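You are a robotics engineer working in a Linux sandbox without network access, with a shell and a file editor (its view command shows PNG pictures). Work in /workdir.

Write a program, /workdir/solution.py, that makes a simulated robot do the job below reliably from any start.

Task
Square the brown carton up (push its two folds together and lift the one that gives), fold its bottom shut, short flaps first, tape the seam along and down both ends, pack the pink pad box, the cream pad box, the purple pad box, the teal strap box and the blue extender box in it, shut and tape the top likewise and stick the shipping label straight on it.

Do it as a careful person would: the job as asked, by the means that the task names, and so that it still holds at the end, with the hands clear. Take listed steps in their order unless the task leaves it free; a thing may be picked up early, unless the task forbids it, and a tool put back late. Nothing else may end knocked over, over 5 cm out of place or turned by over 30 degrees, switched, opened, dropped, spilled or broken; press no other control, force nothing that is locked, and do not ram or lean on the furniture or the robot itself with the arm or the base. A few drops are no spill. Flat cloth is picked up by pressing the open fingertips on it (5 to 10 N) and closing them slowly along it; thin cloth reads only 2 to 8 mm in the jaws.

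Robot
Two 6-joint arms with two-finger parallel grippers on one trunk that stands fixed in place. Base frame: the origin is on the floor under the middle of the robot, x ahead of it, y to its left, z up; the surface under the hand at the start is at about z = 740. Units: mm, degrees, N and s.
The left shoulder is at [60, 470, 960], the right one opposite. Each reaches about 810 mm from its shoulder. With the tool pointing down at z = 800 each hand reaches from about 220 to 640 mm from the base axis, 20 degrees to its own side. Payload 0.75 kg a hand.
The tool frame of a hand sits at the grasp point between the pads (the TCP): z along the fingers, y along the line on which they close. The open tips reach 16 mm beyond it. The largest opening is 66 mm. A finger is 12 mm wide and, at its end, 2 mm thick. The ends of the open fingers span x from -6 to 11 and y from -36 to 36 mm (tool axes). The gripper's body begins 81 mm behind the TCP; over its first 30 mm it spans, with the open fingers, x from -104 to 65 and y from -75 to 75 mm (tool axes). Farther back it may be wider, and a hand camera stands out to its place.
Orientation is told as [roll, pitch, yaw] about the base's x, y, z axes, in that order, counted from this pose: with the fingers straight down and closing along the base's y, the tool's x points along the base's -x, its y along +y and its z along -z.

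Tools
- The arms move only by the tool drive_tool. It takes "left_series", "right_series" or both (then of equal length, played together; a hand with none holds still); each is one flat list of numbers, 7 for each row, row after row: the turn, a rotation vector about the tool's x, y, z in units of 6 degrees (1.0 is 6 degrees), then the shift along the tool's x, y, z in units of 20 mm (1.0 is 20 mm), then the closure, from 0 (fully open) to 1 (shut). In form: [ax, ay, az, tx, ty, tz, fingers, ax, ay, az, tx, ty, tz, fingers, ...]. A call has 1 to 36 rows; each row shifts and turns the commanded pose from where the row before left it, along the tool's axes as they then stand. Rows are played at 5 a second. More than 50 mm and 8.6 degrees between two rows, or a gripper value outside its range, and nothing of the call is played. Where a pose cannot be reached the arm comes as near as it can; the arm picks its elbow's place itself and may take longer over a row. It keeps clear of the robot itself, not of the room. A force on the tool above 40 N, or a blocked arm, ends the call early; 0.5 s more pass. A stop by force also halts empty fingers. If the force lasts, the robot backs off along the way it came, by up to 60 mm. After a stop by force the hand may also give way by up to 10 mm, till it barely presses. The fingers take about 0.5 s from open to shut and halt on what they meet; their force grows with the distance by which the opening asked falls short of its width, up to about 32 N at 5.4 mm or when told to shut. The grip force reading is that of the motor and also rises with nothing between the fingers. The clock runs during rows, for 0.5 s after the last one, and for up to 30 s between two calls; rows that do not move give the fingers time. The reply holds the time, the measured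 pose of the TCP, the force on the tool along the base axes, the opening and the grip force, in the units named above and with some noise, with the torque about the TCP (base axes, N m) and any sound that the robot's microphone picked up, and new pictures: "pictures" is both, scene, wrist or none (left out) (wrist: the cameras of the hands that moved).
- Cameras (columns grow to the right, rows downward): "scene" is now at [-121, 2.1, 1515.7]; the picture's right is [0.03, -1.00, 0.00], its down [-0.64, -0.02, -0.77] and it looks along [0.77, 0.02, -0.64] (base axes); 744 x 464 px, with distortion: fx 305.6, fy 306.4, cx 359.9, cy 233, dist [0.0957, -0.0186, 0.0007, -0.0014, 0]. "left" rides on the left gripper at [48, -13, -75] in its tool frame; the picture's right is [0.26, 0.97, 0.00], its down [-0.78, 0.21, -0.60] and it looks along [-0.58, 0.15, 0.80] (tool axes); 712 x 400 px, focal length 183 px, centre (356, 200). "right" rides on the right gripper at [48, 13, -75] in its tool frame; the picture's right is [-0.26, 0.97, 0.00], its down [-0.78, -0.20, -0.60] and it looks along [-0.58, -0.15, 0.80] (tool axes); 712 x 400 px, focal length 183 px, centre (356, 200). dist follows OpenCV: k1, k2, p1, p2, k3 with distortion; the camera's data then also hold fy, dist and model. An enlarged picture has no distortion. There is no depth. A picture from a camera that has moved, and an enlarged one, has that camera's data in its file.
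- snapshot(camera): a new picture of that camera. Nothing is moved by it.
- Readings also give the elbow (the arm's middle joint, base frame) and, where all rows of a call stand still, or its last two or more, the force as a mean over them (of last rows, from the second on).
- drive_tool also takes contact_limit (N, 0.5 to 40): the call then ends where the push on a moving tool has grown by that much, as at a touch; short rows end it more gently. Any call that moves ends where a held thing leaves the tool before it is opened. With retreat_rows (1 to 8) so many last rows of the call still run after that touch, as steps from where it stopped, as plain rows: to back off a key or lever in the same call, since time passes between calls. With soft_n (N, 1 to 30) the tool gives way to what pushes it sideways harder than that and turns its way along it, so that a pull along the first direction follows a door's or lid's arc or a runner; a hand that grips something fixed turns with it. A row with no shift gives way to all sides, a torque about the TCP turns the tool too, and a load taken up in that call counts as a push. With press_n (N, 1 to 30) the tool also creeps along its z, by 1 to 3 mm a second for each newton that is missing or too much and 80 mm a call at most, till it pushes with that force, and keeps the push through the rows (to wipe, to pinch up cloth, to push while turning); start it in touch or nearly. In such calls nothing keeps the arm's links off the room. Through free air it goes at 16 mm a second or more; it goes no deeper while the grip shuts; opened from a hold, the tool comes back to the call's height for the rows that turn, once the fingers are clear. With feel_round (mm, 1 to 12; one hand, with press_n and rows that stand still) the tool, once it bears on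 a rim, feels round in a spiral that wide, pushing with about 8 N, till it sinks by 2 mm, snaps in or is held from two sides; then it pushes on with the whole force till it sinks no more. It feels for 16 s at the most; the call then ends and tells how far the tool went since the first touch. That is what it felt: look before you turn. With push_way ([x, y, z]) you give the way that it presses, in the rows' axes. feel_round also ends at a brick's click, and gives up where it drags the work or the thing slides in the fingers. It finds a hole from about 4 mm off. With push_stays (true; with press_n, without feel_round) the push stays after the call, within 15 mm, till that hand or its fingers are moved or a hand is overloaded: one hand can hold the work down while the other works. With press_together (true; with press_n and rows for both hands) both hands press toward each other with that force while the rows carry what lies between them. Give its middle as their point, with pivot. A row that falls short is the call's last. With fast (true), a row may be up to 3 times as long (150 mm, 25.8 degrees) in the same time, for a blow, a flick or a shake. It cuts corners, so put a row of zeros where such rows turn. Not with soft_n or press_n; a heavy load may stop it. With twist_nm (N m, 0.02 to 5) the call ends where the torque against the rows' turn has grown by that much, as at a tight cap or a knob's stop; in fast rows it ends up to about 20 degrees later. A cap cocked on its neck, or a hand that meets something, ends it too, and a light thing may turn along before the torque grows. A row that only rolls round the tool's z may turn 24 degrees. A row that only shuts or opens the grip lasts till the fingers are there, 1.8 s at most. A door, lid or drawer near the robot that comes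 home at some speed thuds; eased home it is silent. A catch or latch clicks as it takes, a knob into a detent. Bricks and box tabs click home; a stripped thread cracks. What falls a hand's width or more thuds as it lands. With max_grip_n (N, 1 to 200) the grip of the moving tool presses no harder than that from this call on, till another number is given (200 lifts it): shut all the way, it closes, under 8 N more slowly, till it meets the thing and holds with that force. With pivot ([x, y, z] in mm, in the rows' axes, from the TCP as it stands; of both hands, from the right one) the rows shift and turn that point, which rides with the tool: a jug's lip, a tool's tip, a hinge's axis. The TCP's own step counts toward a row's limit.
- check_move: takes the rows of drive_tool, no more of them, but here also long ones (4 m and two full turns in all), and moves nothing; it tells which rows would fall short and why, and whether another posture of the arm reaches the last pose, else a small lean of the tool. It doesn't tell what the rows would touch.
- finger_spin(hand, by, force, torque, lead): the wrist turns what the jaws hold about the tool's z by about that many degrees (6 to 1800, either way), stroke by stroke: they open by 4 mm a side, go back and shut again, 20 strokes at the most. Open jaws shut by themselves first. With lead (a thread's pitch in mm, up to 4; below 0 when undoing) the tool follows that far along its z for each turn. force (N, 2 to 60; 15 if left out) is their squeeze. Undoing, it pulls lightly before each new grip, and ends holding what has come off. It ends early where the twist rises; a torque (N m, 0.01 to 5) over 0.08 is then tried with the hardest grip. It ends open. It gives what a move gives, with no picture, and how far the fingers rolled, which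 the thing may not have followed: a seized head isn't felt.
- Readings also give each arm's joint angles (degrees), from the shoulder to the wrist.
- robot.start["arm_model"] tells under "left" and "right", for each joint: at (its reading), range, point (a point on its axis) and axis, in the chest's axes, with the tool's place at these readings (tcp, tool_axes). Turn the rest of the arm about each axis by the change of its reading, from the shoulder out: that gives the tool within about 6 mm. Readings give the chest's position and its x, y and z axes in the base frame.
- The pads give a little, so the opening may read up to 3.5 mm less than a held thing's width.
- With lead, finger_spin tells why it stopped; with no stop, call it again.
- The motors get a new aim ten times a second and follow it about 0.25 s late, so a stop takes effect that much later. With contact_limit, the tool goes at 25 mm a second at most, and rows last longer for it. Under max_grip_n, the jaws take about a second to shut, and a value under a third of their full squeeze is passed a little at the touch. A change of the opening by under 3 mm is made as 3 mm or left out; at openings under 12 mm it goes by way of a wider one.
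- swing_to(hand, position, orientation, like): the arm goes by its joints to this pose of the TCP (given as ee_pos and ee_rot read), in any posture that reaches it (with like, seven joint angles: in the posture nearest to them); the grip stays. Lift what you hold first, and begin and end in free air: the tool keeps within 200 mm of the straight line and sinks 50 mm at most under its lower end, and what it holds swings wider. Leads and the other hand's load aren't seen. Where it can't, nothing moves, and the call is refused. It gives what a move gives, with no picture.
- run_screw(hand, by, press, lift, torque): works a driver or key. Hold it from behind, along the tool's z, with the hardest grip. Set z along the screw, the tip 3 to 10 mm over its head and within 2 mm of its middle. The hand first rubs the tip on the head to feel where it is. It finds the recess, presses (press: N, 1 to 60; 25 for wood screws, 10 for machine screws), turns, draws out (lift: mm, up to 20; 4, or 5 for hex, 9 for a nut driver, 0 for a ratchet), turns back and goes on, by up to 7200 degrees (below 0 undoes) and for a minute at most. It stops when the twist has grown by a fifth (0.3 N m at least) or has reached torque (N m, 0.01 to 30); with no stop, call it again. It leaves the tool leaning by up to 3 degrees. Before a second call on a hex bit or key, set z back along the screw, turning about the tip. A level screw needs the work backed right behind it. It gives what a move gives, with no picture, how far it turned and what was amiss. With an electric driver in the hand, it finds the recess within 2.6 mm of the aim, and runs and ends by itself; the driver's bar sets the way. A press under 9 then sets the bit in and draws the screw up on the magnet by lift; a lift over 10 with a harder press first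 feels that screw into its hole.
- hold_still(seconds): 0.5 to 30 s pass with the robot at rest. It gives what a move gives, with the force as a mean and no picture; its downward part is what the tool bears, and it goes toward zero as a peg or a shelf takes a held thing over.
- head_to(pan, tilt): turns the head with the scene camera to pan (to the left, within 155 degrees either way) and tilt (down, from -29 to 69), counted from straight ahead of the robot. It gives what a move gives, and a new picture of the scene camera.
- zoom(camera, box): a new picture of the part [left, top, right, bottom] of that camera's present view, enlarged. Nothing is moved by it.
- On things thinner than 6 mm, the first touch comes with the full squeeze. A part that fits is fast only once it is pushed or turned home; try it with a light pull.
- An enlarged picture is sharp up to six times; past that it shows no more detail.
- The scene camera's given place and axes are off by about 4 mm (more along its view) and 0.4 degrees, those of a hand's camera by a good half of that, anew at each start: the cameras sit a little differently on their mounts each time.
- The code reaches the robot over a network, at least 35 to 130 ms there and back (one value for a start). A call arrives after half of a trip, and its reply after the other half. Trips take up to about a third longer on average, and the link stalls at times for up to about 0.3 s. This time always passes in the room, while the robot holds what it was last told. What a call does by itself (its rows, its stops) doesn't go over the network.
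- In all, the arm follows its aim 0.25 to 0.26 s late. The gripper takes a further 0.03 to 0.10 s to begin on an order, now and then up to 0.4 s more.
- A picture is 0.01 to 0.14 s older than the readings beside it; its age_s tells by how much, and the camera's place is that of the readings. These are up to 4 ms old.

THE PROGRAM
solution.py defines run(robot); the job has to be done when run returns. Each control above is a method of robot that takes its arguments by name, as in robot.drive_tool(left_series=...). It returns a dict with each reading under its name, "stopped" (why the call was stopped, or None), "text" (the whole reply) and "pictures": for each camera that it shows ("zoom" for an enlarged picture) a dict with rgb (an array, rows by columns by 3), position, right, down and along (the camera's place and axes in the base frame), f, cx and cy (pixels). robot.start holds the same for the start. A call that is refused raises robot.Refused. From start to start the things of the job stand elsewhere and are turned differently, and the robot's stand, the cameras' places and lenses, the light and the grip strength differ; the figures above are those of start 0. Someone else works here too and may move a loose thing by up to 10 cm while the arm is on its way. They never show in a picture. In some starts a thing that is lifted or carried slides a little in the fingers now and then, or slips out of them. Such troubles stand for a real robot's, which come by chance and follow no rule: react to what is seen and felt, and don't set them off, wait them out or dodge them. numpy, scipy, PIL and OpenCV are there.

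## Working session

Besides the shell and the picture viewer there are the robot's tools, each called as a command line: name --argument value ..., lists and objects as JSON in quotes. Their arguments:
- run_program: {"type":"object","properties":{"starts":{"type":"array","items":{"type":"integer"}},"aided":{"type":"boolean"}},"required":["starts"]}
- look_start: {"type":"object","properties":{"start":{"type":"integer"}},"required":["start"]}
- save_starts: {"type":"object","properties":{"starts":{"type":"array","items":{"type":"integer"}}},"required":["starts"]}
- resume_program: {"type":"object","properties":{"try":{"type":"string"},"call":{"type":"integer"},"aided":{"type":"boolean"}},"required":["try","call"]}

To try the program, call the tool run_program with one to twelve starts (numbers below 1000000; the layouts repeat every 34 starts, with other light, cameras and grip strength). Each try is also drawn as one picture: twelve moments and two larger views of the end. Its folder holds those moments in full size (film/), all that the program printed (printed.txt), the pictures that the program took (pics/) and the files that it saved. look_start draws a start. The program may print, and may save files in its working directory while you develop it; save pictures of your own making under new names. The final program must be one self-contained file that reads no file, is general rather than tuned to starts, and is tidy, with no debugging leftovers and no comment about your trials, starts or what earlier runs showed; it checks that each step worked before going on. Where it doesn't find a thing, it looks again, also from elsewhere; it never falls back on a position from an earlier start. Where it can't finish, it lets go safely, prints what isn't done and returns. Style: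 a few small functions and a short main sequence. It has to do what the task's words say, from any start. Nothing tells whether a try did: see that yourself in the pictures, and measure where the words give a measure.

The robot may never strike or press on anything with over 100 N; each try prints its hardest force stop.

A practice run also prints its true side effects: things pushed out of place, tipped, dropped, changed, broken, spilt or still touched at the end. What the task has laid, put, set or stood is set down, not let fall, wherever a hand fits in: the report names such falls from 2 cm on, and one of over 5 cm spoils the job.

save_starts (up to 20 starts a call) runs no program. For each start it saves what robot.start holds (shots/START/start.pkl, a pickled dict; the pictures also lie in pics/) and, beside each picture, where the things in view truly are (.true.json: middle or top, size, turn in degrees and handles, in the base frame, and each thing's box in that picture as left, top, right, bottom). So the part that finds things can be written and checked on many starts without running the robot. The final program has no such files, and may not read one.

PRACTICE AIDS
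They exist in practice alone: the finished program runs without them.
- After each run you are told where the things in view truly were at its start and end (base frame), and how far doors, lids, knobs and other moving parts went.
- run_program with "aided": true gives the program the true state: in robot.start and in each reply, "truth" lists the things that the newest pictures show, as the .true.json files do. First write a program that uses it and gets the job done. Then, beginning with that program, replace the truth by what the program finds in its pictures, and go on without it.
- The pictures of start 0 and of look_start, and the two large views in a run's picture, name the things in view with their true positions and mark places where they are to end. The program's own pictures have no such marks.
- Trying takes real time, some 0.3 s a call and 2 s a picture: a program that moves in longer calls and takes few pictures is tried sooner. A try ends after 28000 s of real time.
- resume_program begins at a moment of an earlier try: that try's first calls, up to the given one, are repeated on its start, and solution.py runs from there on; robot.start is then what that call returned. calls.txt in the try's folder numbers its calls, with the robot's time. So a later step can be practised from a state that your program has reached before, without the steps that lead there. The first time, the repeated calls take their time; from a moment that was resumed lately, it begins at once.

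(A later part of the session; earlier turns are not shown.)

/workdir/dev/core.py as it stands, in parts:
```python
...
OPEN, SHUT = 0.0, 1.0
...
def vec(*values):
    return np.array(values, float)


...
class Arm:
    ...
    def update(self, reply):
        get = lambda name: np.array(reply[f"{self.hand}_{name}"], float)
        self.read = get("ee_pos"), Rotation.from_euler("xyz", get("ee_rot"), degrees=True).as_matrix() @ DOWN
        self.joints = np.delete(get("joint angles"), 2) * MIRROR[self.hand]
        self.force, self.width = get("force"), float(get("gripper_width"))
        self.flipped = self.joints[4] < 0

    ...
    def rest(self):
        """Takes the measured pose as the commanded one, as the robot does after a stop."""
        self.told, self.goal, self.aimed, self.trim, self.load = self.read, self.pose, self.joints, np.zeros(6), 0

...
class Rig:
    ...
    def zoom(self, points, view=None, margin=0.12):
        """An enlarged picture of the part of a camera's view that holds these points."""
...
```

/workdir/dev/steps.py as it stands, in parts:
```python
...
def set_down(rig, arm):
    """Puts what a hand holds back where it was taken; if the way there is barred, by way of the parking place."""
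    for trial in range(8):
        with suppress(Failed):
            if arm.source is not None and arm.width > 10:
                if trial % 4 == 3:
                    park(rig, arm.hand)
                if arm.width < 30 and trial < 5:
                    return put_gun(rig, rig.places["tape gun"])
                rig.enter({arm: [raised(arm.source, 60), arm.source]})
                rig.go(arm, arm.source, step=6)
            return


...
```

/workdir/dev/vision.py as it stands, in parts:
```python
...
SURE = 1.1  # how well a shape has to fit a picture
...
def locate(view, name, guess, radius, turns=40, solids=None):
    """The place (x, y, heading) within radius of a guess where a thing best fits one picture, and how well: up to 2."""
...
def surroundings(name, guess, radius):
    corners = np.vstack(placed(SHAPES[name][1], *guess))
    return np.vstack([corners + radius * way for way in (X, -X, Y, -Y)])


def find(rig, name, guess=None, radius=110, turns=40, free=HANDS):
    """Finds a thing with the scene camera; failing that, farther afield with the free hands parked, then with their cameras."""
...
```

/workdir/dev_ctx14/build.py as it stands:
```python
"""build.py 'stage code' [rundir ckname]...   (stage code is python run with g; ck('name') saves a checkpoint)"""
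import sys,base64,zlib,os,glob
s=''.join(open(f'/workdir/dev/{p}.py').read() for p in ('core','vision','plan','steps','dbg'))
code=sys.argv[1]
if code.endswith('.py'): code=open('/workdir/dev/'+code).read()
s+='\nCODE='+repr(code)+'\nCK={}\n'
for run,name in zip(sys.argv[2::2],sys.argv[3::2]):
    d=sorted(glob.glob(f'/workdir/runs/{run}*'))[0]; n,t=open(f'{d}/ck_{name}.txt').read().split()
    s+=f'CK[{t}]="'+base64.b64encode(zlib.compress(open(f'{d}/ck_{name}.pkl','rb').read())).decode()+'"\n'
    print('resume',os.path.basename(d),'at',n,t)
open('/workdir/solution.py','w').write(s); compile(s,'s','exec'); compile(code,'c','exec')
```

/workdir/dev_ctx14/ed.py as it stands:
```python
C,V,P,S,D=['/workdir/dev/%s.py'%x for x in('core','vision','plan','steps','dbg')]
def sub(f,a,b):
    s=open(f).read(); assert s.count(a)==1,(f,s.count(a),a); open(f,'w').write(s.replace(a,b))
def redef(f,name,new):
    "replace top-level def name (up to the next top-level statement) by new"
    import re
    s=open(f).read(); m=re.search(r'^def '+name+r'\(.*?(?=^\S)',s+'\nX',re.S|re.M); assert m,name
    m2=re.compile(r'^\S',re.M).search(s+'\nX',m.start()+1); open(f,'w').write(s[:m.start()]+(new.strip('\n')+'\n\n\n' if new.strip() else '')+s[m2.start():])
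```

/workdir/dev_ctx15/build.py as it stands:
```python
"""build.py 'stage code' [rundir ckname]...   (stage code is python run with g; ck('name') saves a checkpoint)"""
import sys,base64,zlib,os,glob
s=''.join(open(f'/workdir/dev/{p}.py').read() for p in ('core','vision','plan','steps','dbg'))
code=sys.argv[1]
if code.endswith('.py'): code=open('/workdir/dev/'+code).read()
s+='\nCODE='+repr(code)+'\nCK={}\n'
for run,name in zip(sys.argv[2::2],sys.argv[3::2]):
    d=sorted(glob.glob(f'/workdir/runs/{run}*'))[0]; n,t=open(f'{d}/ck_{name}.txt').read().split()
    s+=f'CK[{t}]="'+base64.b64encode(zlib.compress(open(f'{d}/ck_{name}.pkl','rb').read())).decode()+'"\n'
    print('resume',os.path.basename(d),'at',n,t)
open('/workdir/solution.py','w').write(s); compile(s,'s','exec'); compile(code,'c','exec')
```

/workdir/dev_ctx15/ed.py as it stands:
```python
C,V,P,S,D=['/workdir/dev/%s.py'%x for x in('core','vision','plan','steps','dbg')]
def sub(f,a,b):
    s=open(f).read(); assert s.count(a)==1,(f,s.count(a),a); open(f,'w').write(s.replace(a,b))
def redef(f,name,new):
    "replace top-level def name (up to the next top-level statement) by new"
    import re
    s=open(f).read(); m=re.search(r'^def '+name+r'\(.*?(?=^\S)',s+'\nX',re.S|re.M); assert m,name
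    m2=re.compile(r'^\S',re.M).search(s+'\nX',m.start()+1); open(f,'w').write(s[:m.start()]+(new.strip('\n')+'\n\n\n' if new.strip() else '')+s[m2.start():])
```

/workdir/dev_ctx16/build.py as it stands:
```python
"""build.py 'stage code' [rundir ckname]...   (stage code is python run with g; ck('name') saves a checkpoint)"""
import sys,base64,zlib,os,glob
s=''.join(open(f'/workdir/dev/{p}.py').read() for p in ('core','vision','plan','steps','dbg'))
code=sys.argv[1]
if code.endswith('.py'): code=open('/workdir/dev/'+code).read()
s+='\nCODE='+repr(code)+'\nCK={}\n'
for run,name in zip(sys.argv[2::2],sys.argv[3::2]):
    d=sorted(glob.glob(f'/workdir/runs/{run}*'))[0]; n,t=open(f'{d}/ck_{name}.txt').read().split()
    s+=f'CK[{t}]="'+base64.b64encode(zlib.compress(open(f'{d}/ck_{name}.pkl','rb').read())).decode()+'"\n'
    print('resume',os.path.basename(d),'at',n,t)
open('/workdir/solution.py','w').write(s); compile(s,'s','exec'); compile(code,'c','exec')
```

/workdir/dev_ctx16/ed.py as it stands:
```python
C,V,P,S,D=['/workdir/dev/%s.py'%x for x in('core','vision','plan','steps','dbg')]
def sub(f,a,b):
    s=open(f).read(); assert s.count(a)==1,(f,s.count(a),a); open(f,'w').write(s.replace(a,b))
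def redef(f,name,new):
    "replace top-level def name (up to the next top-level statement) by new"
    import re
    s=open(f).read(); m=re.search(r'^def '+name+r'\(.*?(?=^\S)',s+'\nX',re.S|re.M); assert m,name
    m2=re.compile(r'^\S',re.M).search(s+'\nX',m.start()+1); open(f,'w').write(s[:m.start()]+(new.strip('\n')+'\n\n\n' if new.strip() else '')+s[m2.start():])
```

```bash
cd /workdir; cat dev/plan.py
```

```text
# ---------------------------------------------------------------- poses of the hands

HAND = np.vstack([block((-6, 8), (-36, 36), (16,)), block((-15, 15), (-44, 44), (-20,)), block((-30, 30), (-58, 58), (-55,)),
                  block((-35, 35), (-75, -38, 0, 38, 75), (-81, -105)), block((65,), (-27, 0, 27), (-63, -92)),
                  block((-104,), (-23, 23), (-100, -138)), block((-35, 35), (-35, 35), (-150, -200))])  # its corners, fingers open
TIPPED = 14.0
HOLD = 16.0  # the newtons with which the left hand keeps the carton in place
SLIDE = 95.0  # how far the carton is taken away from the goods while its walls rise
CREEP = vec(-9, -7, -4.5)  # how the carton gives way while its flaps are folded
SLOTS = {"pink": (62, 7), "cream": (0, 4), "purple": (-62, 7), "teal": (31, 45), "blue": (-31, 45)}  # along the carton, and above the table
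LEANS = [(along, across) for across in (0, 12, -12, 22, -22) for along in (20, 30, 10, 40)]  # of a hand on a box, the best first
GUN_GRIP = vec(-76, -27, -2), aim(vec(sin(34), 0, -cos(34)), Y)  # the hand, from the middle of the tape gun's roll
GUN_HUNG = GUN_GRIP[0], turn(Y, -6) @ GUN_GRIP[1]  # the same, once the gun has sagged in the jaws


def tip(p, R, *closure):
    """The pose that puts the fingertips at p."""
    return (p - 16 * R[:, 2], R, *closure)


def raised(pose, by):
    return (pose[0] + by * Z, *pose[1:])


def on_flat(hand, flat, up):
    """Shut fingertips on this hand's part of the flat carton, leaning toward their shoulder as far as their reach needs."""
    middle, R = frame(flat, TABLE + up)
    p = middle + R @ (vec(-115, -85, 11) if hand == "left" else vec(110, 0, 13.5))
    out = (p - SHOULDER[hand]) * vec(1, 1, 0)
    lean = np.interp(norm(out), [480, 680], [0, 33])
    return tip(p + 8 * sin(lean) * Z, turn(Z, heading(out)) @ aim(vec(sin(lean), 0, -cos(lean)), Y), SHUT)


def behind_fold(flat, angle, slide=0.0, up=0.0):
    """The left fingertips behind the carton's left fold, leaning away from the wall that rises there and toward their shoulder."""
    (middle, R), tilt = frame(flat), np.interp(angle, [64, 90], [22, 50])
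    axes = turn(Z, np.clip(-70 - flat[2], 0, 25)) @ aim(vec(sin(tilt), 0, -cos(tilt)), Y)
    return tip(middle + R @ vec(slide - 220, -10, up), R @ axes, SHUT)


def at_fold(flat, angle, press, slide=0.0):
    """The right fingertips pressed on the carton's right fold, which has risen by angle."""
    (middle, R), share = frame(flat), np.interp(angle, [50, 90], [0, 1])
    tilt = 12 - 37 * share
    p = vec(33 + slide, -10, -1) + (170 - press) * vec(cos(angle), 0, sin(angle)) - 8 * share * vec(sin(tilt - 18), 0, cos(tilt - 18))
    return tip(middle + R @ p, R @ aim(vec(-sin(tilt), 0, -cos(tilt)), -Y), SHUT)


def clasp(hand, middle, R, swing, gap):
    """Open fingertips on this hand's end wall. R's x runs to the right end; swing leans the hand from straight down toward R's y."""
    inward = R[:, 0] * (1 if hand == "left" else -1)
    along = R @ vec(0, sin(swing), -cos(swing))
    z, x = sin(83) * inward + cos(83) * along, sin(83) * along - cos(83) * inward
    return tip(middle - (LONG + 2 + gap) * inward, aim(z, np.cross(z, x)), opening(44))


def own_end(hand, R):
    """The carton's axes as this hand sees them, with x running inward from its end."""
    return R if hand == "left" else R @ turn(Z, 180)


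def short_flap(hand, rim, R, angle):
    """Shut fingertips that have pushed this hand's short flap in by that angle."""
    R, lean = own_end(hand, R), np.interp(angle, [0, 90, 130], [45, 40, 30])
    touch = vec(3.5 - LONG, 0, -4) + turn(Y, angle) @ vec(-6, 0, 55)
    return tip(rim + R @ touch, R @ aim(vec(sin(lean), 0, -cos(lean)), Y), SHUT)


def long_flap(hand, rim, R, angle, inset, height, *closure):
    """Fingertips on both faces of a long flap (the left hand's is the near one) that is turned in by angle."""
    R, flap = own_end(hand, R), turn(X, -angle)
    p = vec(inset - LONG, 3.5 - WIDE, 0) + flap @ vec(0, -1.75, height)
    return tip(rim + R @ p, R @ flap @ aim(vec(1, 0, -1), Y), *closure)


def far_flap(rim, R, angle, press=0.0):
    """The right hand's shut fingertips on the middle of the far flap, which they have pushed in by angle."""
    touch = vec(0, WIDE - 3.5, -press) + turn(X, angle) @ vec(0, 8, 58)
    share = np.interp(angle, [40, 90], [0, 1])
    return tip(rim + R @ touch, R @ turn(X, -10 * share) @ turn(Y, 40 - 12 * share) @ aim(-Z, -Y), SHUT)


def near_flap(rim, R, angle, inset=62.0):
    """The left hand's open fingers, nearly level. One has pushed the near flap in by angle; at 90 they span the seam."""
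    touch = vec(inset - LONG, 36.5 - WIDE, 8) + turn(X, -angle) @ vec(0, -3.5, 52)
    return tip(rim + R @ touch, R @ turn(Z, 22) @ aim(vec(cos(24), 0, -sin(24)), Y), OPEN)


def beyond_seam(rim, R):
    """The left hand's fingertips on the far flap, clear of the tape gun's way."""
    return tip(rim + R @ vec(-98, 70, 8), R @ turn(Z, -27) @ aim(vec(cos(19), 0, -sin(19)), Y), opening(18))


def on_gun(place, grip=GUN_GRIP):
    """The hand on the handle of the tape gun that lies at this place."""
    middle, R = frame(place, TABLE + GUN_LEVEL)
    return middle + R @ grip[0], R @ grip[1]


def gun_on(rim, R, along, height, lean, grip):
    """The hand's pose when the gun's roller is at this place over the seam and its handle leans to the left by lean.

    A handle that leans far is also tipped toward the robot, which keeps the hand within easy reach.
    """
    axes = R @ turn(X, np.interp(lean, [25, 46], [0, TIPPED])) @ turn(Y, -lean) @ np.column_stack([-Z, X, -Y])
    return rim + R @ vec(along, 0, height) + axes @ (grip[0] - ROLLER), axes @ grip[1]


def stroke(rim, R, grip):
    """The corners of the hand's way when it tapes."""
    stops = (LONG + 30, 40, 20), (LONG + 25, -28, 9), (LONG - 4, 22, 14), (-100, 12, 12), (-LONG - 24, 2, 47), (-LONG, -28, 52)
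    poses = [gun_on(rim, R, *at, grip) for at in stops]
    return [*poses[:2], gun_on(rim, R, LONG, -28, 9, (grip[0], grip[1] @ turn(Z, 20))), *poses[2:]]


def on_box(name, place, foot, lean):
    """Fingertips on the long sides of a box that stands so high off the table. They lean along its heading and across it."""
    top, R = frame(place, TABLE + foot + BOXES[name][2])
    return tip(top + R @ vec(8, 0, -16 - abs(lean[1]) / 6), R @ turn(X, lean[1]) @ aim(vec(sin(lean[0]), 0, -cos(lean[0])), Y))


def in_slot(name, carton_place, up=0.0):
    """The right hand with a box so far over its place in the carton, leaning so as to keep clear of the flaps."""
    along, foot = SLOTS[name.split()[-1]]
    place = carton_place + turn(Z, carton_place[2]) @ vec(along * np.interp(up, [42, 58], [1, 0.8]), np.interp(up, [30, 80], [6, 18]), 90)
    return on_box(name, place, foot + up + abs(along) / 8.6, (20, -along / 5))


def on_label(place, level, along, up, tilt, gap=0.0):
    """Fingers above and below the near end of a label, pointing along it and down by tilt. The lower tip is at along and up."""
    middle, R = frame(place, level)
    axes = R @ aim(vec(cos(tilt), 0, -sin(tilt)), Z)
    return tip(middle + R @ vec(along, 0, up) + gap / 2 * axes[:, 1], axes, opening(gap))


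def on_top(place, along, up):
    """The right hand's open fingertips side by side on the label that lies at this place on the carton."""
    middle, R = frame(place, TABLE + UNDER["top"] + 2 * DEEP + 3.5)
    return tip(middle + R @ vec(along, 0, up), R @ aim(-Z, -Y), opening(46))


# ---------------------------------------------------------------- choosing places

STAND = 182.0  # the x at which the robot's own base plate ends
BULK = {"stand": [block((0, STAND + 10), (-700, 700), (40, 103))], "goods board": cuboid(*BOARD),
        "label": [block((-57, 80), (-70, 70), (0, 75))],
        "tape gun": [block((-54, 54), (-22, 22), (0, 58)), block((-38, 38), (-38, 38), (0, 58)), block((-22, 22), (-54, 54), (0, 58)),
                     block((-190, -40), (-38, -16), (0, 46)), block((40, 117), (-73, -25), (0, 58))],
        **{name: cuboid(*size, 8) for name, size in BOXES.items()}}


def room(points, bulks):
    """The least distance from some points to some blocks, each given with its place."""
    least = np.inf
    for solids, place in bulks:
        origin, R = frame(place)
        local = (points - origin) @ R
        for solid in solids:
            outside = np.maximum(solid.min(0) - local, local - solid.max(0))
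            least = min(least, (np.linalg.norm(np.maximum(outside, 0), axis=1) + np.minimum(outside.max(1), 0)).min())
    return least


def in_the_way(rig, *but):
    return [(BULK[name], place) for name, place in {**rig.places, "stand": vec(0, 0, 0)}.items() if name in BULK and name not in but]


def corners_of(*poses, fingers=66):
    hand = HAND - (HAND[:, 2:] > -60) * np.sign(HAND) * vec(0, 33 - fingers / 2, 0)
    return np.vstack([hand @ pose[1].T + pose[0] for pose in poses])


def footprint(place, half_length, half_width):
    xs, ys = np.linspace(-half_length, half_length, 13), np.linspace(-half_width, half_width, 9)
    return placed([np.vstack([block(xs, ys[[0, -1]], (4,)), block(xs[[0, -1]], ys, (4,))])], *place)[0]


def best(candidates, margins, enough=np.inf):
    """The candidate whose least margin is the greatest, or the first one with enough of it."""
    found = -np.inf, None
    for candidate in candidates:
        least = np.inf
        for margin in margins(candidate):
            least = min(least, margin)
            if least <= found[0]:
                break
        else:
            found = least, candidate
            if least >= enough:
                break
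    note(f"  best {found[0]:.0f} {found[1]}")
    return found[1]


def squaring_place(rig, flat):
    """The nearest place from which both hands get at the flat carton's folds, with the left arm stiff against the push."""
    def margins(place):
        lefts, right = [behind_fold(place, 0), behind_fold(place, 76, SLIDE, 10), behind_fold(place, 90, SLIDE, 10)], at_fold(place, 2, -13)
        yield 52 - heading(lefts[0][0] - SHOULDER["left"]) + place[2]
        yield comfort("left", lefts) * 0.7
        yield footprint(place, 140, DEEP)[:, 0].min() - rig.edge + 8
        yield footprint(place, 206, 137)[:, 0].min() - STAND
        yield room(corners_of(*lefts, fingers=0), in_the_way(rig)) + 3
        yield room(corners_of(right, fingers=0), in_the_way(rig))
        yield room(footprint(place, 206, 137), in_the_way(rig)) + 3
        yield room(footprint((flat + place) / 2, 206, 137), in_the_way(rig)) + 10

    turns = np.arange(0, max(1, -78 - flat[2]), 7)
    shifts = sorted(block(range(-60, 61, 10), range(-100, 21, 20), turns), key=lambda shift: norm(shift * vec(1, 1, 2)))
    return best([flat + turn(Z, flat[2]) @ shift for shift in shifts], margins, 8)


def gun_margins(place, height, gun):
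    """How far the carton is from the tape gun, and from the hand that takes it."""
    yield room(footprint(place, LONG, WIDE), [(BULK["tape gun"], gun)]) / 2
    yield room(corners_of(on_gun(gun), fingers=45), [(cuboid(2 * LONG, 2 * WIDE, height), place)]) / 2


def taping_margins(rig, place, height):
    """How well the hands can hold and tape a carton of this height, and fetch the gun past it."""
    rim, R = frame(place, TABLE + height)
    on_table = np.sort((rim + block((-LONG, LONG), (-WIDE,), (0,)) @ R.T)[:, 0]) - rig.edge
    yield min((on_table[0] + 50) / 2, on_table[1] / 2.5)
    yield comfort("right", stroke(rim, R, GUN_HUNG))
    yield inverse("right", *stroke(rim, R, GUN_HUNG)[-2])[2] - 35
    yield comfort("left", [beyond_seam(rim, R)])
    yield from gun_margins(place, height, rig.places["tape gun"])


def closing_margins(rig, place, height):
    """How well both hands can fold the flaps of a carton of this height, and then tape them."""
    rim, R = frame(place, TABLE + height)
    yield room(footprint(place, LONG, WIDE) + 40 * Z, in_the_way(rig)) / 2
    yield room(footprint(place, LONG, WIDE), in_the_way(rig)) / 2
    yield from taping_margins(rig, place + CREEP, height)
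    for hand in HANDS:
        last = [near_flap(rim, R, 0), near_flap(rim, R, 90)] if hand == "left" else [far_flap(rim, R, 25), far_flap(rim, R, 90)]
        yield comfort(hand, last + [short_flap(hand, rim, R, 105), long_flap(hand, rim, R, 0, 40, 100), long_flap(hand, rim, R, 50, 40, 0)])


def clasp_margins(rig, place, before, after):
    """How well both hands get at the end walls, and turn with them, between two holds: each across the carton and above the table."""
    middle, R = frame(place)
    for hand in HANDS:
        poses = [clasp(hand, middle + R @ vec(0, across, height + up), R, swing, gap)
                 for (across, height), swing, gap, up in ((before, 90, 25, 0), (after, 0, -8, 0), (after, 0, 8, 0), (after, 0, 20, 35))]
        yield room(corners_of(*poses), in_the_way(rig))
        yield max(ease(hand, poses, flipped) for flipped in (False, True)) + 5


def work_place(margins):
    """The best place for closing the carton."""
    rough = best(block(range(320, 461, 20), range(-80, -281, -20), range(-54, -91, -6)), margins)
    return best(rough + block((0, -10, 10), (0, -10, 10), (0, -2, 2)), margins)


def bottom_up_place(rig):
    def margins(place):
        yield from closing_margins(rig, place, 2 * DEEP + FLAP)
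        yield from clasp_margins(rig, place, (55, DEEP + FLAP), (55, DEEP + FLAP))
        yield from clasp_margins(rig, place + CREEP, (-50, DEEP + FLAP + 15), (55, DEEP + FLAP))

    return work_place(margins)


def upright_place(rig):
    def margins(place):
        yield from closing_margins(rig, place, 2 * DEEP + 3.5)
        yield from gun_margins(place + CREEP, 2 * DEEP + 7, rig.gun_home)
        yield comfort("right", [in_slot(name, place, up) for name in ("pink", "purple") for up in (0, 215)])
        yield from clasp_margins(rig, place, (-34, WIDE + 55), (55, DEEP + 37))

    return work_place(margins)


def grasp_margins(rig, name, hand, place, lean):
    """How well a hand gets at a box that stands at this place."""
    pose = on_box(name, place, foot_at(rig, place), lean)
    yield room(corners_of(pose), in_the_way(rig, name, "goods board") + [(carton(3.5, FLAP), rig.places["carton"])]) + 5
    yield comfort(hand, [pose, raised(pose, 70)])


def grasp_choice(rig, name, hands, leans):
    """The hand for a box, its place, headed away from the end that suits best, the lean and how well all that does."""
    margins = lambda choice: (min(margin, 14) - abs(choice[2][1]) / 4 for margin in grasp_margins(rig, name, *choice))
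    choice = best([(hand, rig.places[name] + end * Z, lean) for lean in leans for hand in hands for end in (0, 180)], margins, 10)
    return (*choice, min(margins(choice)))


def relay_place(rig, name, hand, lean):
    """Where a hand can set a box down for the right one to pack: on the table or well on the board."""
    others = in_the_way(rig, name, "goods board") + [(carton(3.5, FLAP), rig.places["carton"])]

    def margins(place):
        rim = footprint(place, *np.divide(BOXES[name][:2], 2))
        yield place[0] - rig.edge - 25
        yield room(footprint(place, BOXES[name][0] / 2, 40) + 20 * Z, others)
        yield board_margin(rig, place) - 25 if foot_at(rig, place) else room(rim, [(BULK["goods board"], rig.places["goods board"])]) + 8
        yield from grasp_margins(rig, name, "right", place, LEANS[0])
        yield from grasp_margins(rig, name, hand, place, lean)

    return best(sorted(block(range(260, 521, 15), range(-120, 121, 15), range(-60, 61, 20)), key=lambda place: norm(place - vec(310, 20, 20))), margins, 20)


def board_margin(rig, place):
    """How far a place lies inside the goods board."""
    middle, R = frame(rig.places["goods board"])
    return (np.divide(BOARD[:2], 2) - np.abs((frame(place)[0] - middle) @ R)[:2]).min()


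def foot_at(rig, place):
    return BOARD[2] * (board_margin(rig, place) > 0)


def label_tilt(rig):
    """The flattest tilt at which the right hand gets at the label past the carton."""
    def margins(tilt):
        poses = [on_label(rig.places["label"], TABLE + LABEL_LEVEL, along, -6, tilt, 36) for along in (-68, -43)]
        yield room(corners_of(*poses, fingers=36), in_the_way(rig, "label") + [(carton(3.5, 3.5), rig.places["carton"])])
        yield comfort("right", poses)

    return best(range(25, 70, 5), margins, 12)
```

```bash
cd /workdir; grep -ho " w [0-9.]* " runs/106_start*/log.txt | awk '{printf "%d\n",$2}' | sort -n | uniq -c | tr '\n' ';'; cat > /tmp/ed6.py <<'EOF'
exec(open('dev/ed.py').read())
redef(V,'find_box','''
def find_box(rig, colour):
    """Finds the box of this colour. Returns its name, which tells whether it has been tipped onto its side."""
    names = colour, f"tipped {colour}"
    former = next(name for name in names if name in rig.places)
    view = rig.zoom(surroundings(colour, rig.places[former], 110), margin=0)
    upright, tipped = (locate(view, name, rig.places[former], 110, 88)[1] for name in names)
    name = names[int(tipped > max(upright, SURE) + 0.3)]
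    rig.places[name] = rig.places.pop(former)
    find(rig, name, turns=88)
    return name
''')
EOF
python3 /tmp/ed6.py
cat > dev/e130.py <<'EOF'
g.places['pink']=vec(335,-15,-20)
for a in g.arms.values():
    a.update(robot.start); a.rest(); a.closure=OPEN
g.n=436
job(g,'pink','top')
EOF
python3 dev/build.py e130.py 106_start129 stand_upright
```

```text
    538 21;    374 22;     47 23;     22 24;     15 45;     11 46;resume 106_start129 at 386 541.2
```

```bash
cd /workdir; python3 - <<'EOF'
exec(open('dev/ed.py').read())
sub(S,'if arm.width < 30 and trial < 5:','if arm.width < 27 and trial < 5:')
EOF
python3 dev/build.py e130.py 106_start129 stand_upright
```

```text
resume 106_start129 at 386 541.2
```

resume_program --try "106_start129" --call 436 --aided true

```text
start 129: the program ran to its end; ended at 1237 s after 444 calls; force stops 0; side effects: none; picture: runs/109_start129/film.png
truly, at the start (base frame, mm): pink pad box middle [562.0, 152.0, 767.0], turned -2.0 degrees; brown carton inside top [426.0, -123.0, 828.0], turned -100.0 degrees; cream pad box middle [418.0, 161.0, 767.0], turned -7.0 degrees; purple pad box middle [602.0, 63.0, 767.0], turned -4.0 degrees; teal strap box middle [479.0, 71.0, 764.0], turned -1.0 degrees; blue extender box middle [368.0, 78.0, 764.0], turned -8.0 degrees; shipping label middle [685.0, -367.0, 815.0], turned -98.0 degrees; brown carton back bottom flap middle [348.0, -282.0, 752.0], turned to 0.0 degrees (shut 90.0, open 0.0); brown carton front bottom flap middle [377.0, -115.0, 742.0], turned to 0.0 degrees (shut 90.0, open 0.0); brown carton left bottom flap middle [387.0, -81.0, 749.0], turned to 0.0 degrees (shut 90.0, open 0.0); brown carton back wall middle [440.0, -299.0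, 752.0], turned to 178.0 degrees (shut 90.0, open 0.0); brown carton left wall middle [476.0, -97.0, 749.0], turned to 2.0 degrees (shut 90.0, open 0.0); brown carton back top flap middle [532.0, -315.0, 752.0], turned to 0.0 degrees (shut 90.0, open 0.0); goods board middle [490.0, 113.0, 744.0], turned -94.0 degrees; brown carton front top flap middle [562.0, -148.0, 742.0], turned to 0.0 degrees (shut 90.0, open 0.0); brown carton left top flap middle [564.0, -112.0, 749.0], turned to 0.0 degrees (shut 90.0, open 0.0)
truly, at the end (base frame, mm): brown carton middle [457.0, -198.0, 792.0], turned -73.0 degrees; shipping label middle [685.0, -367.0, 815.0], turned -98.0 degrees; brown carton back top flap middle [331.0, -231.0, 843.0], turned to 90.1 degrees (shut 90.0, open 0.0); brown carton right top flap middle [397.0, -296.0, 839.0], turned to 89.9 degrees (shut 90.0, open 0.0); brown carton back wall middle [290.0, -243.0, 792.0], turned to 88.6 degrees (shut 90.0, open 0.0); brown carton right wall middle [408.0, -337.0, 792.0], turned to 91.4 degrees (shut 90.0, open 0.0); brown carton front top flap middle [416.0, -210.0, 843.0], turned to 90.2 degrees (shut 90.0, open 0.0); brown carton left top flap middle [350.0, -146.0, 839.0], turned to 89.9 degrees (shut 90.0, open 0.0); brown carton left wall middle [339.0, -104.0, 792.0], turned to 91.4 degrees (shut 90.0, open 0.0)
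truly, parts that move: brown carton back bottom flap turns from 90 (shut) to 0 (open) degrees: 0 at the start, 0 to 90.3 on the way, 90 at the end; brown carton front bottom flap turns from 90 (shut) to 0 (open) degrees: 0 at the start, 0 to 90.3 on the way, 90 at the end; brown carton left bottom flap turns from 90 (shut) to 0 (open) degrees: 0 at the start, 0 to 94.1 on the way, 89.7 at the end; brown carton back wall turns from 90 (shut) to 0 (open) degrees: 178 at the start, 45 to 178 on the way, 88.6 at the end; brown carton left wall turns from 90 (shut) to 0 (open) degrees: 2 at the start, 2 to 135 on the way, 91.4 at the end; brown carton back top flap turns from 90 (shut) to 0 (open) degrees: 0 at the start, -1.5 to 90.3 on the way, 90.1 at the end; brown carton front top flap turns from 90 (shut) to 0 (open) degrees: 0 at the start, -1.8 to 90.3 on the way, 90.2 at the end; brown carton left top flap turns from 90 (shut) to 0 (open) degrees: 0 at the start, 0 to 96.3 on the way, 89.9 at the end
```

```bash
cd /workdir; grep -n "FAILED\|packed\|  put\|locate.*pink\|lifted\|CK" runs/109_start129/log.txt | cut -c1-330; ls runs/109_start129/pics | tr '\n' ' ' | cut -c1-900
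```

```text
5:[439]   locate pink scene [395.6 -12.1   3.8] score 0.66 match 0.23
6:[439]   locate tipped pink scene [393.2 -11.6  -4.6] score 0.93 match 1.00
7:[440]   locate tipped pink scene [393.1 -11.6  -4.6] score 0.94 match 1.00
11:[448]   locate tipped pink left [395.1 -10.9  -4.8] score 0.82 match 1.00
13:[451]   locate tipped pink left [395.4 -11.   -4.8] score 0.86 match 0.92
17:[454]   lifted (30, 0) 36.8 [392.0, -7.0, 821.0] yaw -4.0 tilt 89 OLD [689.0, 360.0, 772.0] yaw None tilt None
18:[460]   put [333.0, -12.0, 766.0] yaw -19.0 tilt 90 OLD [689.0, 360.0, 772.0] yaw None tilt None C [465.0, -191.0, 792.0] -71.0 tilt 90 back.b=90 back.wall=88 front.b=90 left.b=90 left.wall=92 L p[336.7 -14.6 790.5] e[1.7 0.4 0.7] er[ 0.1 -0.3 -0. ] F[-2.  6.  8.] w36.8
19:[466]   locate tipped pink scene [333.3 -14.7 -19.6] score 0.95 match 1.00
20:[471]   locate tipped pink right [334.8 -14.6 -19.9] score 0.90 match 1.00
22:[473]   locate tipped pink right [334.8 -14.9 -19.9] score 0.88 match 1.00
26:[476]   lifted (20, 0) 36.8 [334.0, -11.0, 824.0] yaw -20.0 tilt 90 OLD [689.0, 360.0, 772.0] yaw None tilt None
28:[484]   put [410.0, -273.0, 780.0] yaw 19.0 tilt 103 OLD [689.0, 360.0, 772.0] yaw None tilt None C [465.0, -191.0, 792.0] -71.0 tilt 90 back.b=90 back.wall=88 front.b=90 right.b=90 right.wall=92 R p[ 410.7 -271.8  801.9] e[ 1.   1.  -0.9] er[-0.2 -0.  -0.1] F[3. 3. 6.] w36.8
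29:[486]   packed [410.0, -276.0, 773.0] yaw 18.0 tilt 90 OLD [689.0, 360.0, 772.0] yaw None tilt None C [465.0, -191.0, 792.0] -71.0 tilt 90 back.wall=88 front.b=90 right.b=90 right.wall=92
30:[486] CK pink t=682.3 C [465.0, -191.0, 792.0] -71.0 tilt 90 back.wall=88 front.b=90 right.b=90 right.wall=92
47:[507]   lifted (20, 0) 50.6 [418.0, 167.0, 827.0] yaw -7.0 tilt 0
48:[516]   put [334.0, -14.0, 762.0] yaw -20.0 tilt 1 C [465.0, -191.0, 792.0] -71.0 tilt 90 back.b=90 back.wall=88 front.b=90 left.b=90 left.wall=92 L p[337.2 -16.5 778.1] e[-0.2 -0.6  1. ] er[ 0.1  0.3 -0.3] F[-5.  8.  5.] w50.6
56:[533]   lifted (20, 0) 50.6 [334.0, -14.0, 820.0] yaw -19.0 tilt 0
58:[544]   put [390.0, -215.0, 765.0] yaw 19.0 tilt 0 C [465.0, -191.0, 792.0] -71.0 tilt 90 back.b=90 back.wall=88 front.b=90 left.b=90 left.wall=92 right.b=90 right.wall=92 R p[ 391.5 -217.5  780.9] e[ 0.4 -0.4 -0.1] er[ 0.2 -0.1  0.2] F[3. 4. 6.] w50.6
59:[546]   packed [390.0, -215.0, 763.0] yaw 19.0 tilt 0 C [465.0, -192.0, 792.0] -71.0 tilt 90 back.wall=88 front.b=90 left.wall=92 right.wall=92
60:[546] CK cream t=765.9 C [465.0, -192.0, 792.0] -71.0 tilt 90 back.wall=88 front.b=90 left.wall=92 right.wall=92
77:[565]   lifted (40, -12) 54.5 [600.0, 67.0, 820.0] yaw -4.0 tilt 0
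78:[574]   put [335.0, -16.0, 759.0] yaw 1.0 tilt 1 C [465.0, -192.0, 792.0] -71.0 tilt 90 back.b=90 back.wall=88 front.b=90 left.b=90 left.wall=92 L p[333.7 -15.5 773.8] e[ 1.  -3.1  1.8] er[-0.7  0.   0.1] F[-5. 13.  6.] w54.5
86:[593]   lifted (20, 0) 50.6 [334.0, -17.0, 815.0] yaw 0.0 tilt 1
88:[599]   put [369.0, -154.0, 774.0] yaw 19.0 tilt 12 C [465.0, -192.0, 792.0] -71.0 tilt 90 back.b=90 back.wall=88 front.b=90 left.b=90 left.wall=92 right.b=90 R p[ 373.3 -159.7  790.9] e[1.  2.5 2.1] er[ 0.3 -0.3  0.2] F[2. 1. 7.] w50.6
89:[601]   packed [368.0, -153.0, 766.0] yaw 19.0 tilt 0 C [465.0, -192.0, 792.0] -71.0 tilt 90 back.wall=88 front.b=90 left.b=90 left.wall=92
90:[601] CK purple t=844.3 C [465.0, -192.0, 792.0] -71.0 tilt 90 back.wall=88 front.b=90 left.b=90 left.wall=92
107:[620]   lifted (20, 0) 43.9 [480.0, 83.0, 819.0] yaw 0.0 tilt 0
108:[626]   put [332.0, -13.0, 756.0] yaw -19.0 tilt 0 C [465.0, -192.0, 792.0] -71.0 tilt 90 back.b=90 back.wall=88 front.b=90 left.b=90 left.wall=92 L p[337.9 -16.5 771.1] e[ 0.5 -0.7  0. ] er[-0.1  0.1  0.1] F[-1.  2.  6.] w43.9
116:[648]   lifted (20, 0) 43.9 [331.0, -14.0, 814.0] yaw -19.0 tilt 0
118:[656]   put [400.0, -243.0, 801.0] yaw 19.0 tilt 7 C [465.0, -192.0, 792.0] -71.0 tilt 90 back.b=90 back.wall=88 front.b=90 right.b=90 right.wall=92 R p[ 400.4 -244.3  817.6] e[-0.2  2.  -1. ] er[-0.2 -0.3  0.6] F[3. 2. 6.] w43.9
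119:[658]   packed [400.0, -243.0, 797.0] yaw 19.0 tilt 0 C [465.0, -192.0, 792.0] -71.0 tilt 90 back.wall=88 front.b=90 left.wall=92 right.wall=92
120:[658] CK teal t=924.9 C [465.0, -192.0, 792.0] -71.0 tilt 90 back.wall=88 front.b=90 left.wall=92 right.wall=92
137:[677]   lifted (20, 0) 43.9 [365.0, 82.0, 822.0] yaw -8.0 tilt 1
138:[685]   put [333.0, -15.0, 760.0] yaw -20.0 tilt 0 C [465.0, -192.0, 792.0] -71.0 tilt 90 back.b=90 back.wall=88 front.b=90 left.b=90 left.wall=92 L p[336.  -17.4 773.6] e[-1.4 -1.6  2.6] er[-0.1 -0.2 -0.1] F[ 0. -4.  5.] w43.9
146:[700]   lifted (20, 0) 43.9 [332.0, -15.0, 812.0] yaw -19.0 tilt 1
148:[710]   put [379.0, -187.0, 805.0] yaw 19.0 tilt 6 C [465.0, -192.0, 792.0] -71.0 tilt 90 back.b=90 back.wall=88 front.b=90 left.b=90 left.wall=92 R p[ 382.6 -190.3  819.2] e[0.4 0.3 0.7] er[ 0.3  0.1 -0. ] F[2. 2. 5.] w43.9
149:[712]   packed [379.0, -188.0, 800.0] yaw 19.0 tilt 7 C [465.0, -192.0, 792.0] -71.0 tilt 90 back.wall=88 front.b=90 left.wall=92 right.wall=92
150:[712] CK blue t=1002.7 C [465.0, -192.0, 792.0] -71.0 tilt 90 back.wall=88 front.b=90 left.wall=92 right.wall=92
171:[767] CK held_top t=1089.5 C [457.0, -198.0, 792.0] -73.0 tilt 90 back.b=90 back.t=90 back.wall=88 front.b=90 front.t=90 left.b=90 left.t=90 left.wall=92
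255:[880] CK top t=1236.8 C [457.0, -198.0, 792.0] -73.0 tilt 90 back.b=90 back.t=90 back.wall=89 front.t=90 left.t=90 left.wall=91 right.t=90 right.wall=91
487_zoom.json 487_zoom.png 488_zoom.json 488_zoom.png 489_zoom.json 489_zoom.png 490_zoom.json 490_zoom.png 498_left.json 498_left.png 501_left.json 501_left.png 517_zoom.json 517_zoom.png 522_right.json 522_right.png 524_right.json 524_right.png 530_zoom.json 530_zoom.png 541_zoom.json 541_zoom.png 542_zoom.json 542_zoom.png 543_zoom.json 543_zoom.png 544_zoom.json 544_zoom.png 552_left.json 552_left.png 557_left.json 557_left.png 574_zoom.json 574_zoom.png 581_right.json 581_right.png 583_right.json 583_right.png 589_zoom.json 589_zoom.png 603_zoom.json 603_zoom.png 604_zoom.json 604_zoom.png 605_zoom.json 605_zoom.png 606_zoom.json 606_zoom.png 615_left.json 615_left.png 617_left.json 617_left.png 635_zoom.json 635_zoom.png 643_right.json 643_right.png 646_right.json 646_right.png 651_zoom.json 651_zoom.png 660_zoom.json 660_zoom.png 661_zoom.json 661_zoom.png 662_zoom.json 662_zoom.p
```

```bash
cd /workdir; grep -h "cut short" runs/*/printed.txt | sed 's/[0-9.]\+/N/g' | sort | uniq -c | sort -rn | cut -c1-200 | head -20; grep -l "left the\|no longer\|slipped\|leaves" runs/*/log.txt runs/*/printed.txt | tr '\n' ' '
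```

```text
     50 tape_seam: a move was cut short: out of reach
     11 EXC Failed('a move was cut short: stopped in row N (right hand): the force on the tool passed its limit at N N (the readings are from after the stop); the commanded pose is now the measured on
     10 close: a move was cut short: stopped in row N (right hand): the force on the tool passed its limit at N N (the readings are from after the stop); the commanded pose is now the measured one
      8 pack: a move was cut short: stopped in row N (right hand): the force on the tool passed its limit at N N (the readings are from after the stop); the commanded pose is now the measured one
      5 pack: a move was cut short: stopped in row N (left hand): the held thing left the tool; the commanded pose is now the measured one
      5 close: a move was cut short: stopped (right hand): the force on the tool passed its limit at N N (the readings are from after the stop); the commanded pose is now the measured one
      5 EXC Failed('a move was cut short: stopped in row N (left hand): the force on the tool passed its limit at N N (the readings are from after the stop); the commanded pose is now the measured one
      4 square_up: a move was cut short: stopped in row N (left hand): the force on the tool passed its limit at N N (the readings are from after the stop); the commanded pose is now the measured one
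      4 return_gun: a move was cut short: out of reach
      4 EXC Failed('a move was cut short: out of reach')
      3 close_top: a move was cut short: stopped in row N (right hand): the force on the tool passed its limit at N N (the readings are from after the stop); the commanded pose is now the measured one
      3 close: a move was cut short: stopped in row N (right hand): the held thing left the tool; the commanded pose is now the measured one
      2 tape_seam: a move was cut short: stopped in row N (right hand): the force on the tool passed its limit at N N (the readings are from after the stop); the commanded pose is now the measured one
      2 square_up: a move was cut short: stopped in row N (right hand): the force on the tool passed its limit at N N (the readings are from after the stop); the commanded pose is now the measured one
      2 close: a move was cut short: stopped in row N (left hand): the force on the tool passed its limit at N N (the readings are from after the stop); the commanded pose is now the measured one
      2 close: a move was cut short: out of reach
      1 turn_bottom_up: a move was cut short: stopped in row N (left hand): the force on the tool passed its limit at N N (the readings are from after the stop); the commanded pose is now the measured
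      1 tape_seam: a move was cut short: stopped in row N (right hand): the arm was blocked; the commanded pose is now the measured one
      1 stick_label: a move was cut short: stopped in row N (right hand): the held thing left the tool; the commanded pose is now the measured one
      1 stick_label: a move was cut short: stopped in row N (right hand): the force on the tool passed its limit at N N (the readings are from after the stop); the commanded pose is now the measured o
runs/071_start5/log.txt runs/074_start32/log.txt runs/080_start15/log.txt runs/083_start21/log.txt runs/083_start24/log.txt runs/094_start65/log.txt runs/104_start90/log.txt runs/105_start100/log.txt runs/105_start94/log.txt runs/105_start98/log.txt runs/106_start119/log.txt runs/033_start6/printed.txt runs/071_start5/printed.txt runs/074_start32/printed.txt runs/080_start15/printed.txt runs/104_start90/printed.txt runs/105_start100/printed.txt runs/105_start94/printed.txt runs/106_start119/printed.txt runs/108_start140/printed.txt 
```

```bash
cd /workdir; for r in 071_start5 074_start32 080_start15 083_start21 083_start24 094_start65 104_start90 105_start100 105_start94 105_start98 106_start119; do echo "== $r"; grep -B2 -A1 -m2 "left the\|no longer\|slipped\|leaves" runs/$r/log.txt | cut -c1-150 | head -7; done
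```

```text
== 071_start5
[673]   locate label scene [ 721.5 -294.6   19.8] score 0.81 match 0.93
[682] at [717.0, -289.0, 815.0] yaw -70.0 tilt 0 [741.0, -279.0, 777.0] yaw -70.0 tilt 0 35.5 [ 0.3 -0.6  0.1] [ 0.5 -0.1  4.1]
[683]   ! drive_tool ['stopped in row 10 (right hand): the held thing left the tool; the commanded pose is now the measured one']
[683] EXC  last):
--
  File "solution.py", line 214, in drive
    raise Failed(f"a move was cut short: {reply['stopped'] or 'out of reach'}")
== 074_start32
[515]   seen [327.1  89.4  -4.1] [325.0, 87.0, 764.0] yaw -4.0 tilt 0
[520]   at box L p[328.5  89.6 779. ] e[-1.1  0.3 -0. ] er[-0.1 -0.2 -0. ] F[ 1. -3.  6.] w65.9
[522]   ! drive_tool ['stopped in row 6 (left hand): the held thing left the tool; the commanded pose is now the measured one']
[522] FAILED pack a move was cut short: stopped in row 6 (left hand): the held thing left the tool; the commanded pose is now the measured one C [459.
[522]   where L p[327.6  88.6 831.5] e[0. 0. 0.] er[0. 0. 0.] F[-2.  1. -0.] w0.0 R p[ 219.2 -400.6 1099.8] e[-0.8 -0.6 -0.2] er[-0.1 -0.1 -0.1] F[1. 
== 080_start15
[588]   astride L p[453.3 151.1 783.5] e[-1.4  0.6 -1.5] er[0.2 0.1 0.5] F[1. 0. 5.] w65.5
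[589]   at box L p[453.5 151.3 777.8] e[-1.2  0.9 -1.2] er[ 0.3 -0.   0.3] F[1. 0. 5.] w65.5
[591]   ! drive_tool ['stopped in row 5 (left hand): the held thing left the tool; the commanded pose is now the measured one']
[591] FAILED pack a move was cut short: stopped in row 5 (left hand): the held thing left the tool; the commanded pose is now the measured one C(old) 
[591]   where L p[452.1 150.5 824.6] e[0. 0. 0.] er[0. 0. 0.] F[ 2. -3.  2.] w0.0 R p[ 219.2 -401.9 1099.7] e[-0.8 -1.9 -0.3] er[-0.2  0.1 -0.3] F[ 1.
== 083_start21
[765]   roll [50. -2. 12.] w 28.9 l 35 t 4 m [-12.   0.  -2.] true [139.  11.  13.] mine [83. -2.  2.] F 24
[770]   ! swing_to ['heard: snap']
[774]   ! drive_tool ['stopped in row 2 (left hand): the held thing left the tool; the commanded pose is now the measured one']
[774]   bears C [412.0, -192.0, 792.0] -97.0 tilt 90 back.t=58 back.wall=89 front.t=90 left.t=90 left.wall=91 right.t=90 right.wall=91 L p[ 350.9 -138
== 083_start24
[509]   roll [-136.   -2.   25.] w 28.1 l 29 t 21 m [-19.  -5. -20.] true [-106.   66.   23.] mine [-133.    4.   14.] F 19
[510]   roll [-152.   -4.   46.] w 30.4 l 52 t 23 m [-18.  -6. -19.] true [-121.   65.   30.] mine [-148.    3.    6.] F 23
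[512]   ! drive_tool ['stopped in row 2 (left hand): the held thing left the tool; the commanded pose is now the measured one']
[513]   roll [-112.   -4.   46.] w 23.8 l 51 t 24 m [  4.   4. -18.] true [-110.   59.   25.] mine [-123.    5.   11.] F 17
--
[515]   roll [-112.  -32.   46.] w 24.6 l 54 t 24 m [  5.  -1. -34.] true [-103.   62.   19.] mine [-117.    9.    3.] F 23
[516]   roll [-124.  -38.   36.] w 25.0 l 45 t 23 m [ -1.   0. -43.] true [-101.   62.   21.] mine [-122.    8.    6.] F 23
== 094_start65
[463] FAILED close the tape gun is not in the hand C [313.0, -192.0, 876.0] -71.0 tilt 90 back.b=90 front.b=90 right.b=90 right.wall=91
[463]   where L p[ 218.8  400.7 1099.9] e[-1.2  0.7 -0.1] er[-0.   0.1 -0. ] F[ 4. -3.  1.] w18.4 R p[ 407.2 -594.   983.3] e[ 0.6 -0.5 -3.7] er[-0.3 
[471]   ! drive_tool ['heard: thud', 'stopped in row 9 (right hand): the held thing left the tool; the commanded pose is now the measured one']
[483]   locate carton with its bottom open scene [ 401.3 -160.1  -71. ] score 0.66 match 0.49
== 104_start90
[1107]   seen [ 500.5 -363.8   13.2] [ 493.5 -363.8   12.9] [464.0, -378.0, 769.0] yaw 13.0 tilt 0
[1112]   at gun pivot -0.1 O-err [5.6 0.4 0.2] w 45.7 
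[1115]   ! drive_tool ['stopped in row 6 (right hand): the held thing left the tool; the commanded pose is now the measured one']
[1115] FAILED return_gun a move was cut short: stopped in row 6 (right hand): the held thing left the tool; the commanded pose is now the measured one
[1115]   where L p[ 219.5  400.9 1100. ] e[-0.5  0.9 -0. ] er[ 0.  -0.1 -0.2] F[1. 1. 1.] w66.1 R p[ 424.1 -408.1  887.6] e[0. 0. 0.] er[0. 0. 0.] F[-
== 105_start100
[382]   at box L p[507.1 184.  781.8] e[-0.4  0.3 -2.8] er[0.1 0.2 0.3] F[-4.  1. -1.] w66.0
[384]   lifted (10, 22) 57.1 [517.0, 175.0, 826.0] yaw 2.0 tilt 0 [639.0, 360.0, 772.0] yaw None tilt None
[385]   ! drive_tool ['stopped in row 4 (left hand): the held thing left the tool; the commanded pose is now the measured one']
[385] FAILED pack a move was cut short: stopped in row 4 (left hand): the held thing left the tool; the commanded pose is now the measured one C [479.
[385]   where L p[492.8 195.6 946.5] e[0. 0. 0.] er[0. 0. 0.] F[-7.  3. -2.] w27.5 R p[ 218.1 -400.1 1099.7] e[-1.9 -0.1 -0.3] er[0.1 0.2 0.2] F[ 2. -
== 105_start94
[266]   ! drive_tool ['heard: snap']
[266]   roll [-120.  -34.   42.] w 22.4 l 38 t 7 ax [ -2. -11.] m [ 5.  1. 10.] true [-143.  -15.  -53.] mine [-128.   -2.  -46.] F 26
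[275]   ! drive_tool ['heard: thud', 'stopped in row 4 (right hand): the held thing left the tool; the commanded pose is now the measured one']
[275] FAILED close a move was cut short: stopped in row 4 (right hand): the held thing left the tool; the commanded pose is now the measured one C [29
[275]   where L p[ 220.3  400.7 1099.5] e[ 0.3  0.7 -0.5] er[ 0.2 -0.1  0.2] F[ 2.  1. -0.] w18.2 R p[ 405.9 -594.4  987.9] e[0. 0. 0.] er[0. 0. 0.] F
== 105_start98
[435]   astride L p[377.6 271.9 785. ] e[1.1 0.2 0.3] er[ 0.3 -0.1  0.2] F[ 1. -2.  6.] w66.1
[435]   at box L p[377.6 271.9 785. ] e[1.1 0.2 0.3] er[ 0.3 -0.1  0.2] F[ 1. -2.  6.] w66.1
[436]   ! drive_tool ['stopped in row 3 (left hand): the held thing left the tool; the commanded pose is now the measured one']
[437] FAILED pack the cream box is not in the hand C(old) [486.0, -162.0, 792.0] -71.0 tilt 90 back.wall=88 left.b=90 left.wall=92 right.wall=92
== 106_start119
[541]   astride L p[435.1 206.1 779.7] e[-0.2 -0.2  0.6] er[ 0.   0.1 -0.1] F[ 1. -2.  6.] w65.9
[541]   at box L p[435.1 206.1 779.7] e[-0.2 -0.2  0.6] er[ 0.   0.1 -0.1] F[ 1. -2.  6.] w65.9
[543]   ! drive_tool ['stopped in row 6 (left hand): the held thing left the tool; the commanded pose is now the measured one']
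[543] FAILED pack a move was cut short: stopped in row 6 (left hand): the held thing left the tool; the commanded pose is now the measured one C(old) 
[543]   where L p[434.9 205.3 837. ] e[0. 0. 0.] er[0. 0. 0.] F[ 2. -1.  1.] w24.3 R p[ 219.2 -401.3 1099.2] e[-0.8 -1.3 -0.8] er[-0.4  0.3 -0.1] F[ 2
```

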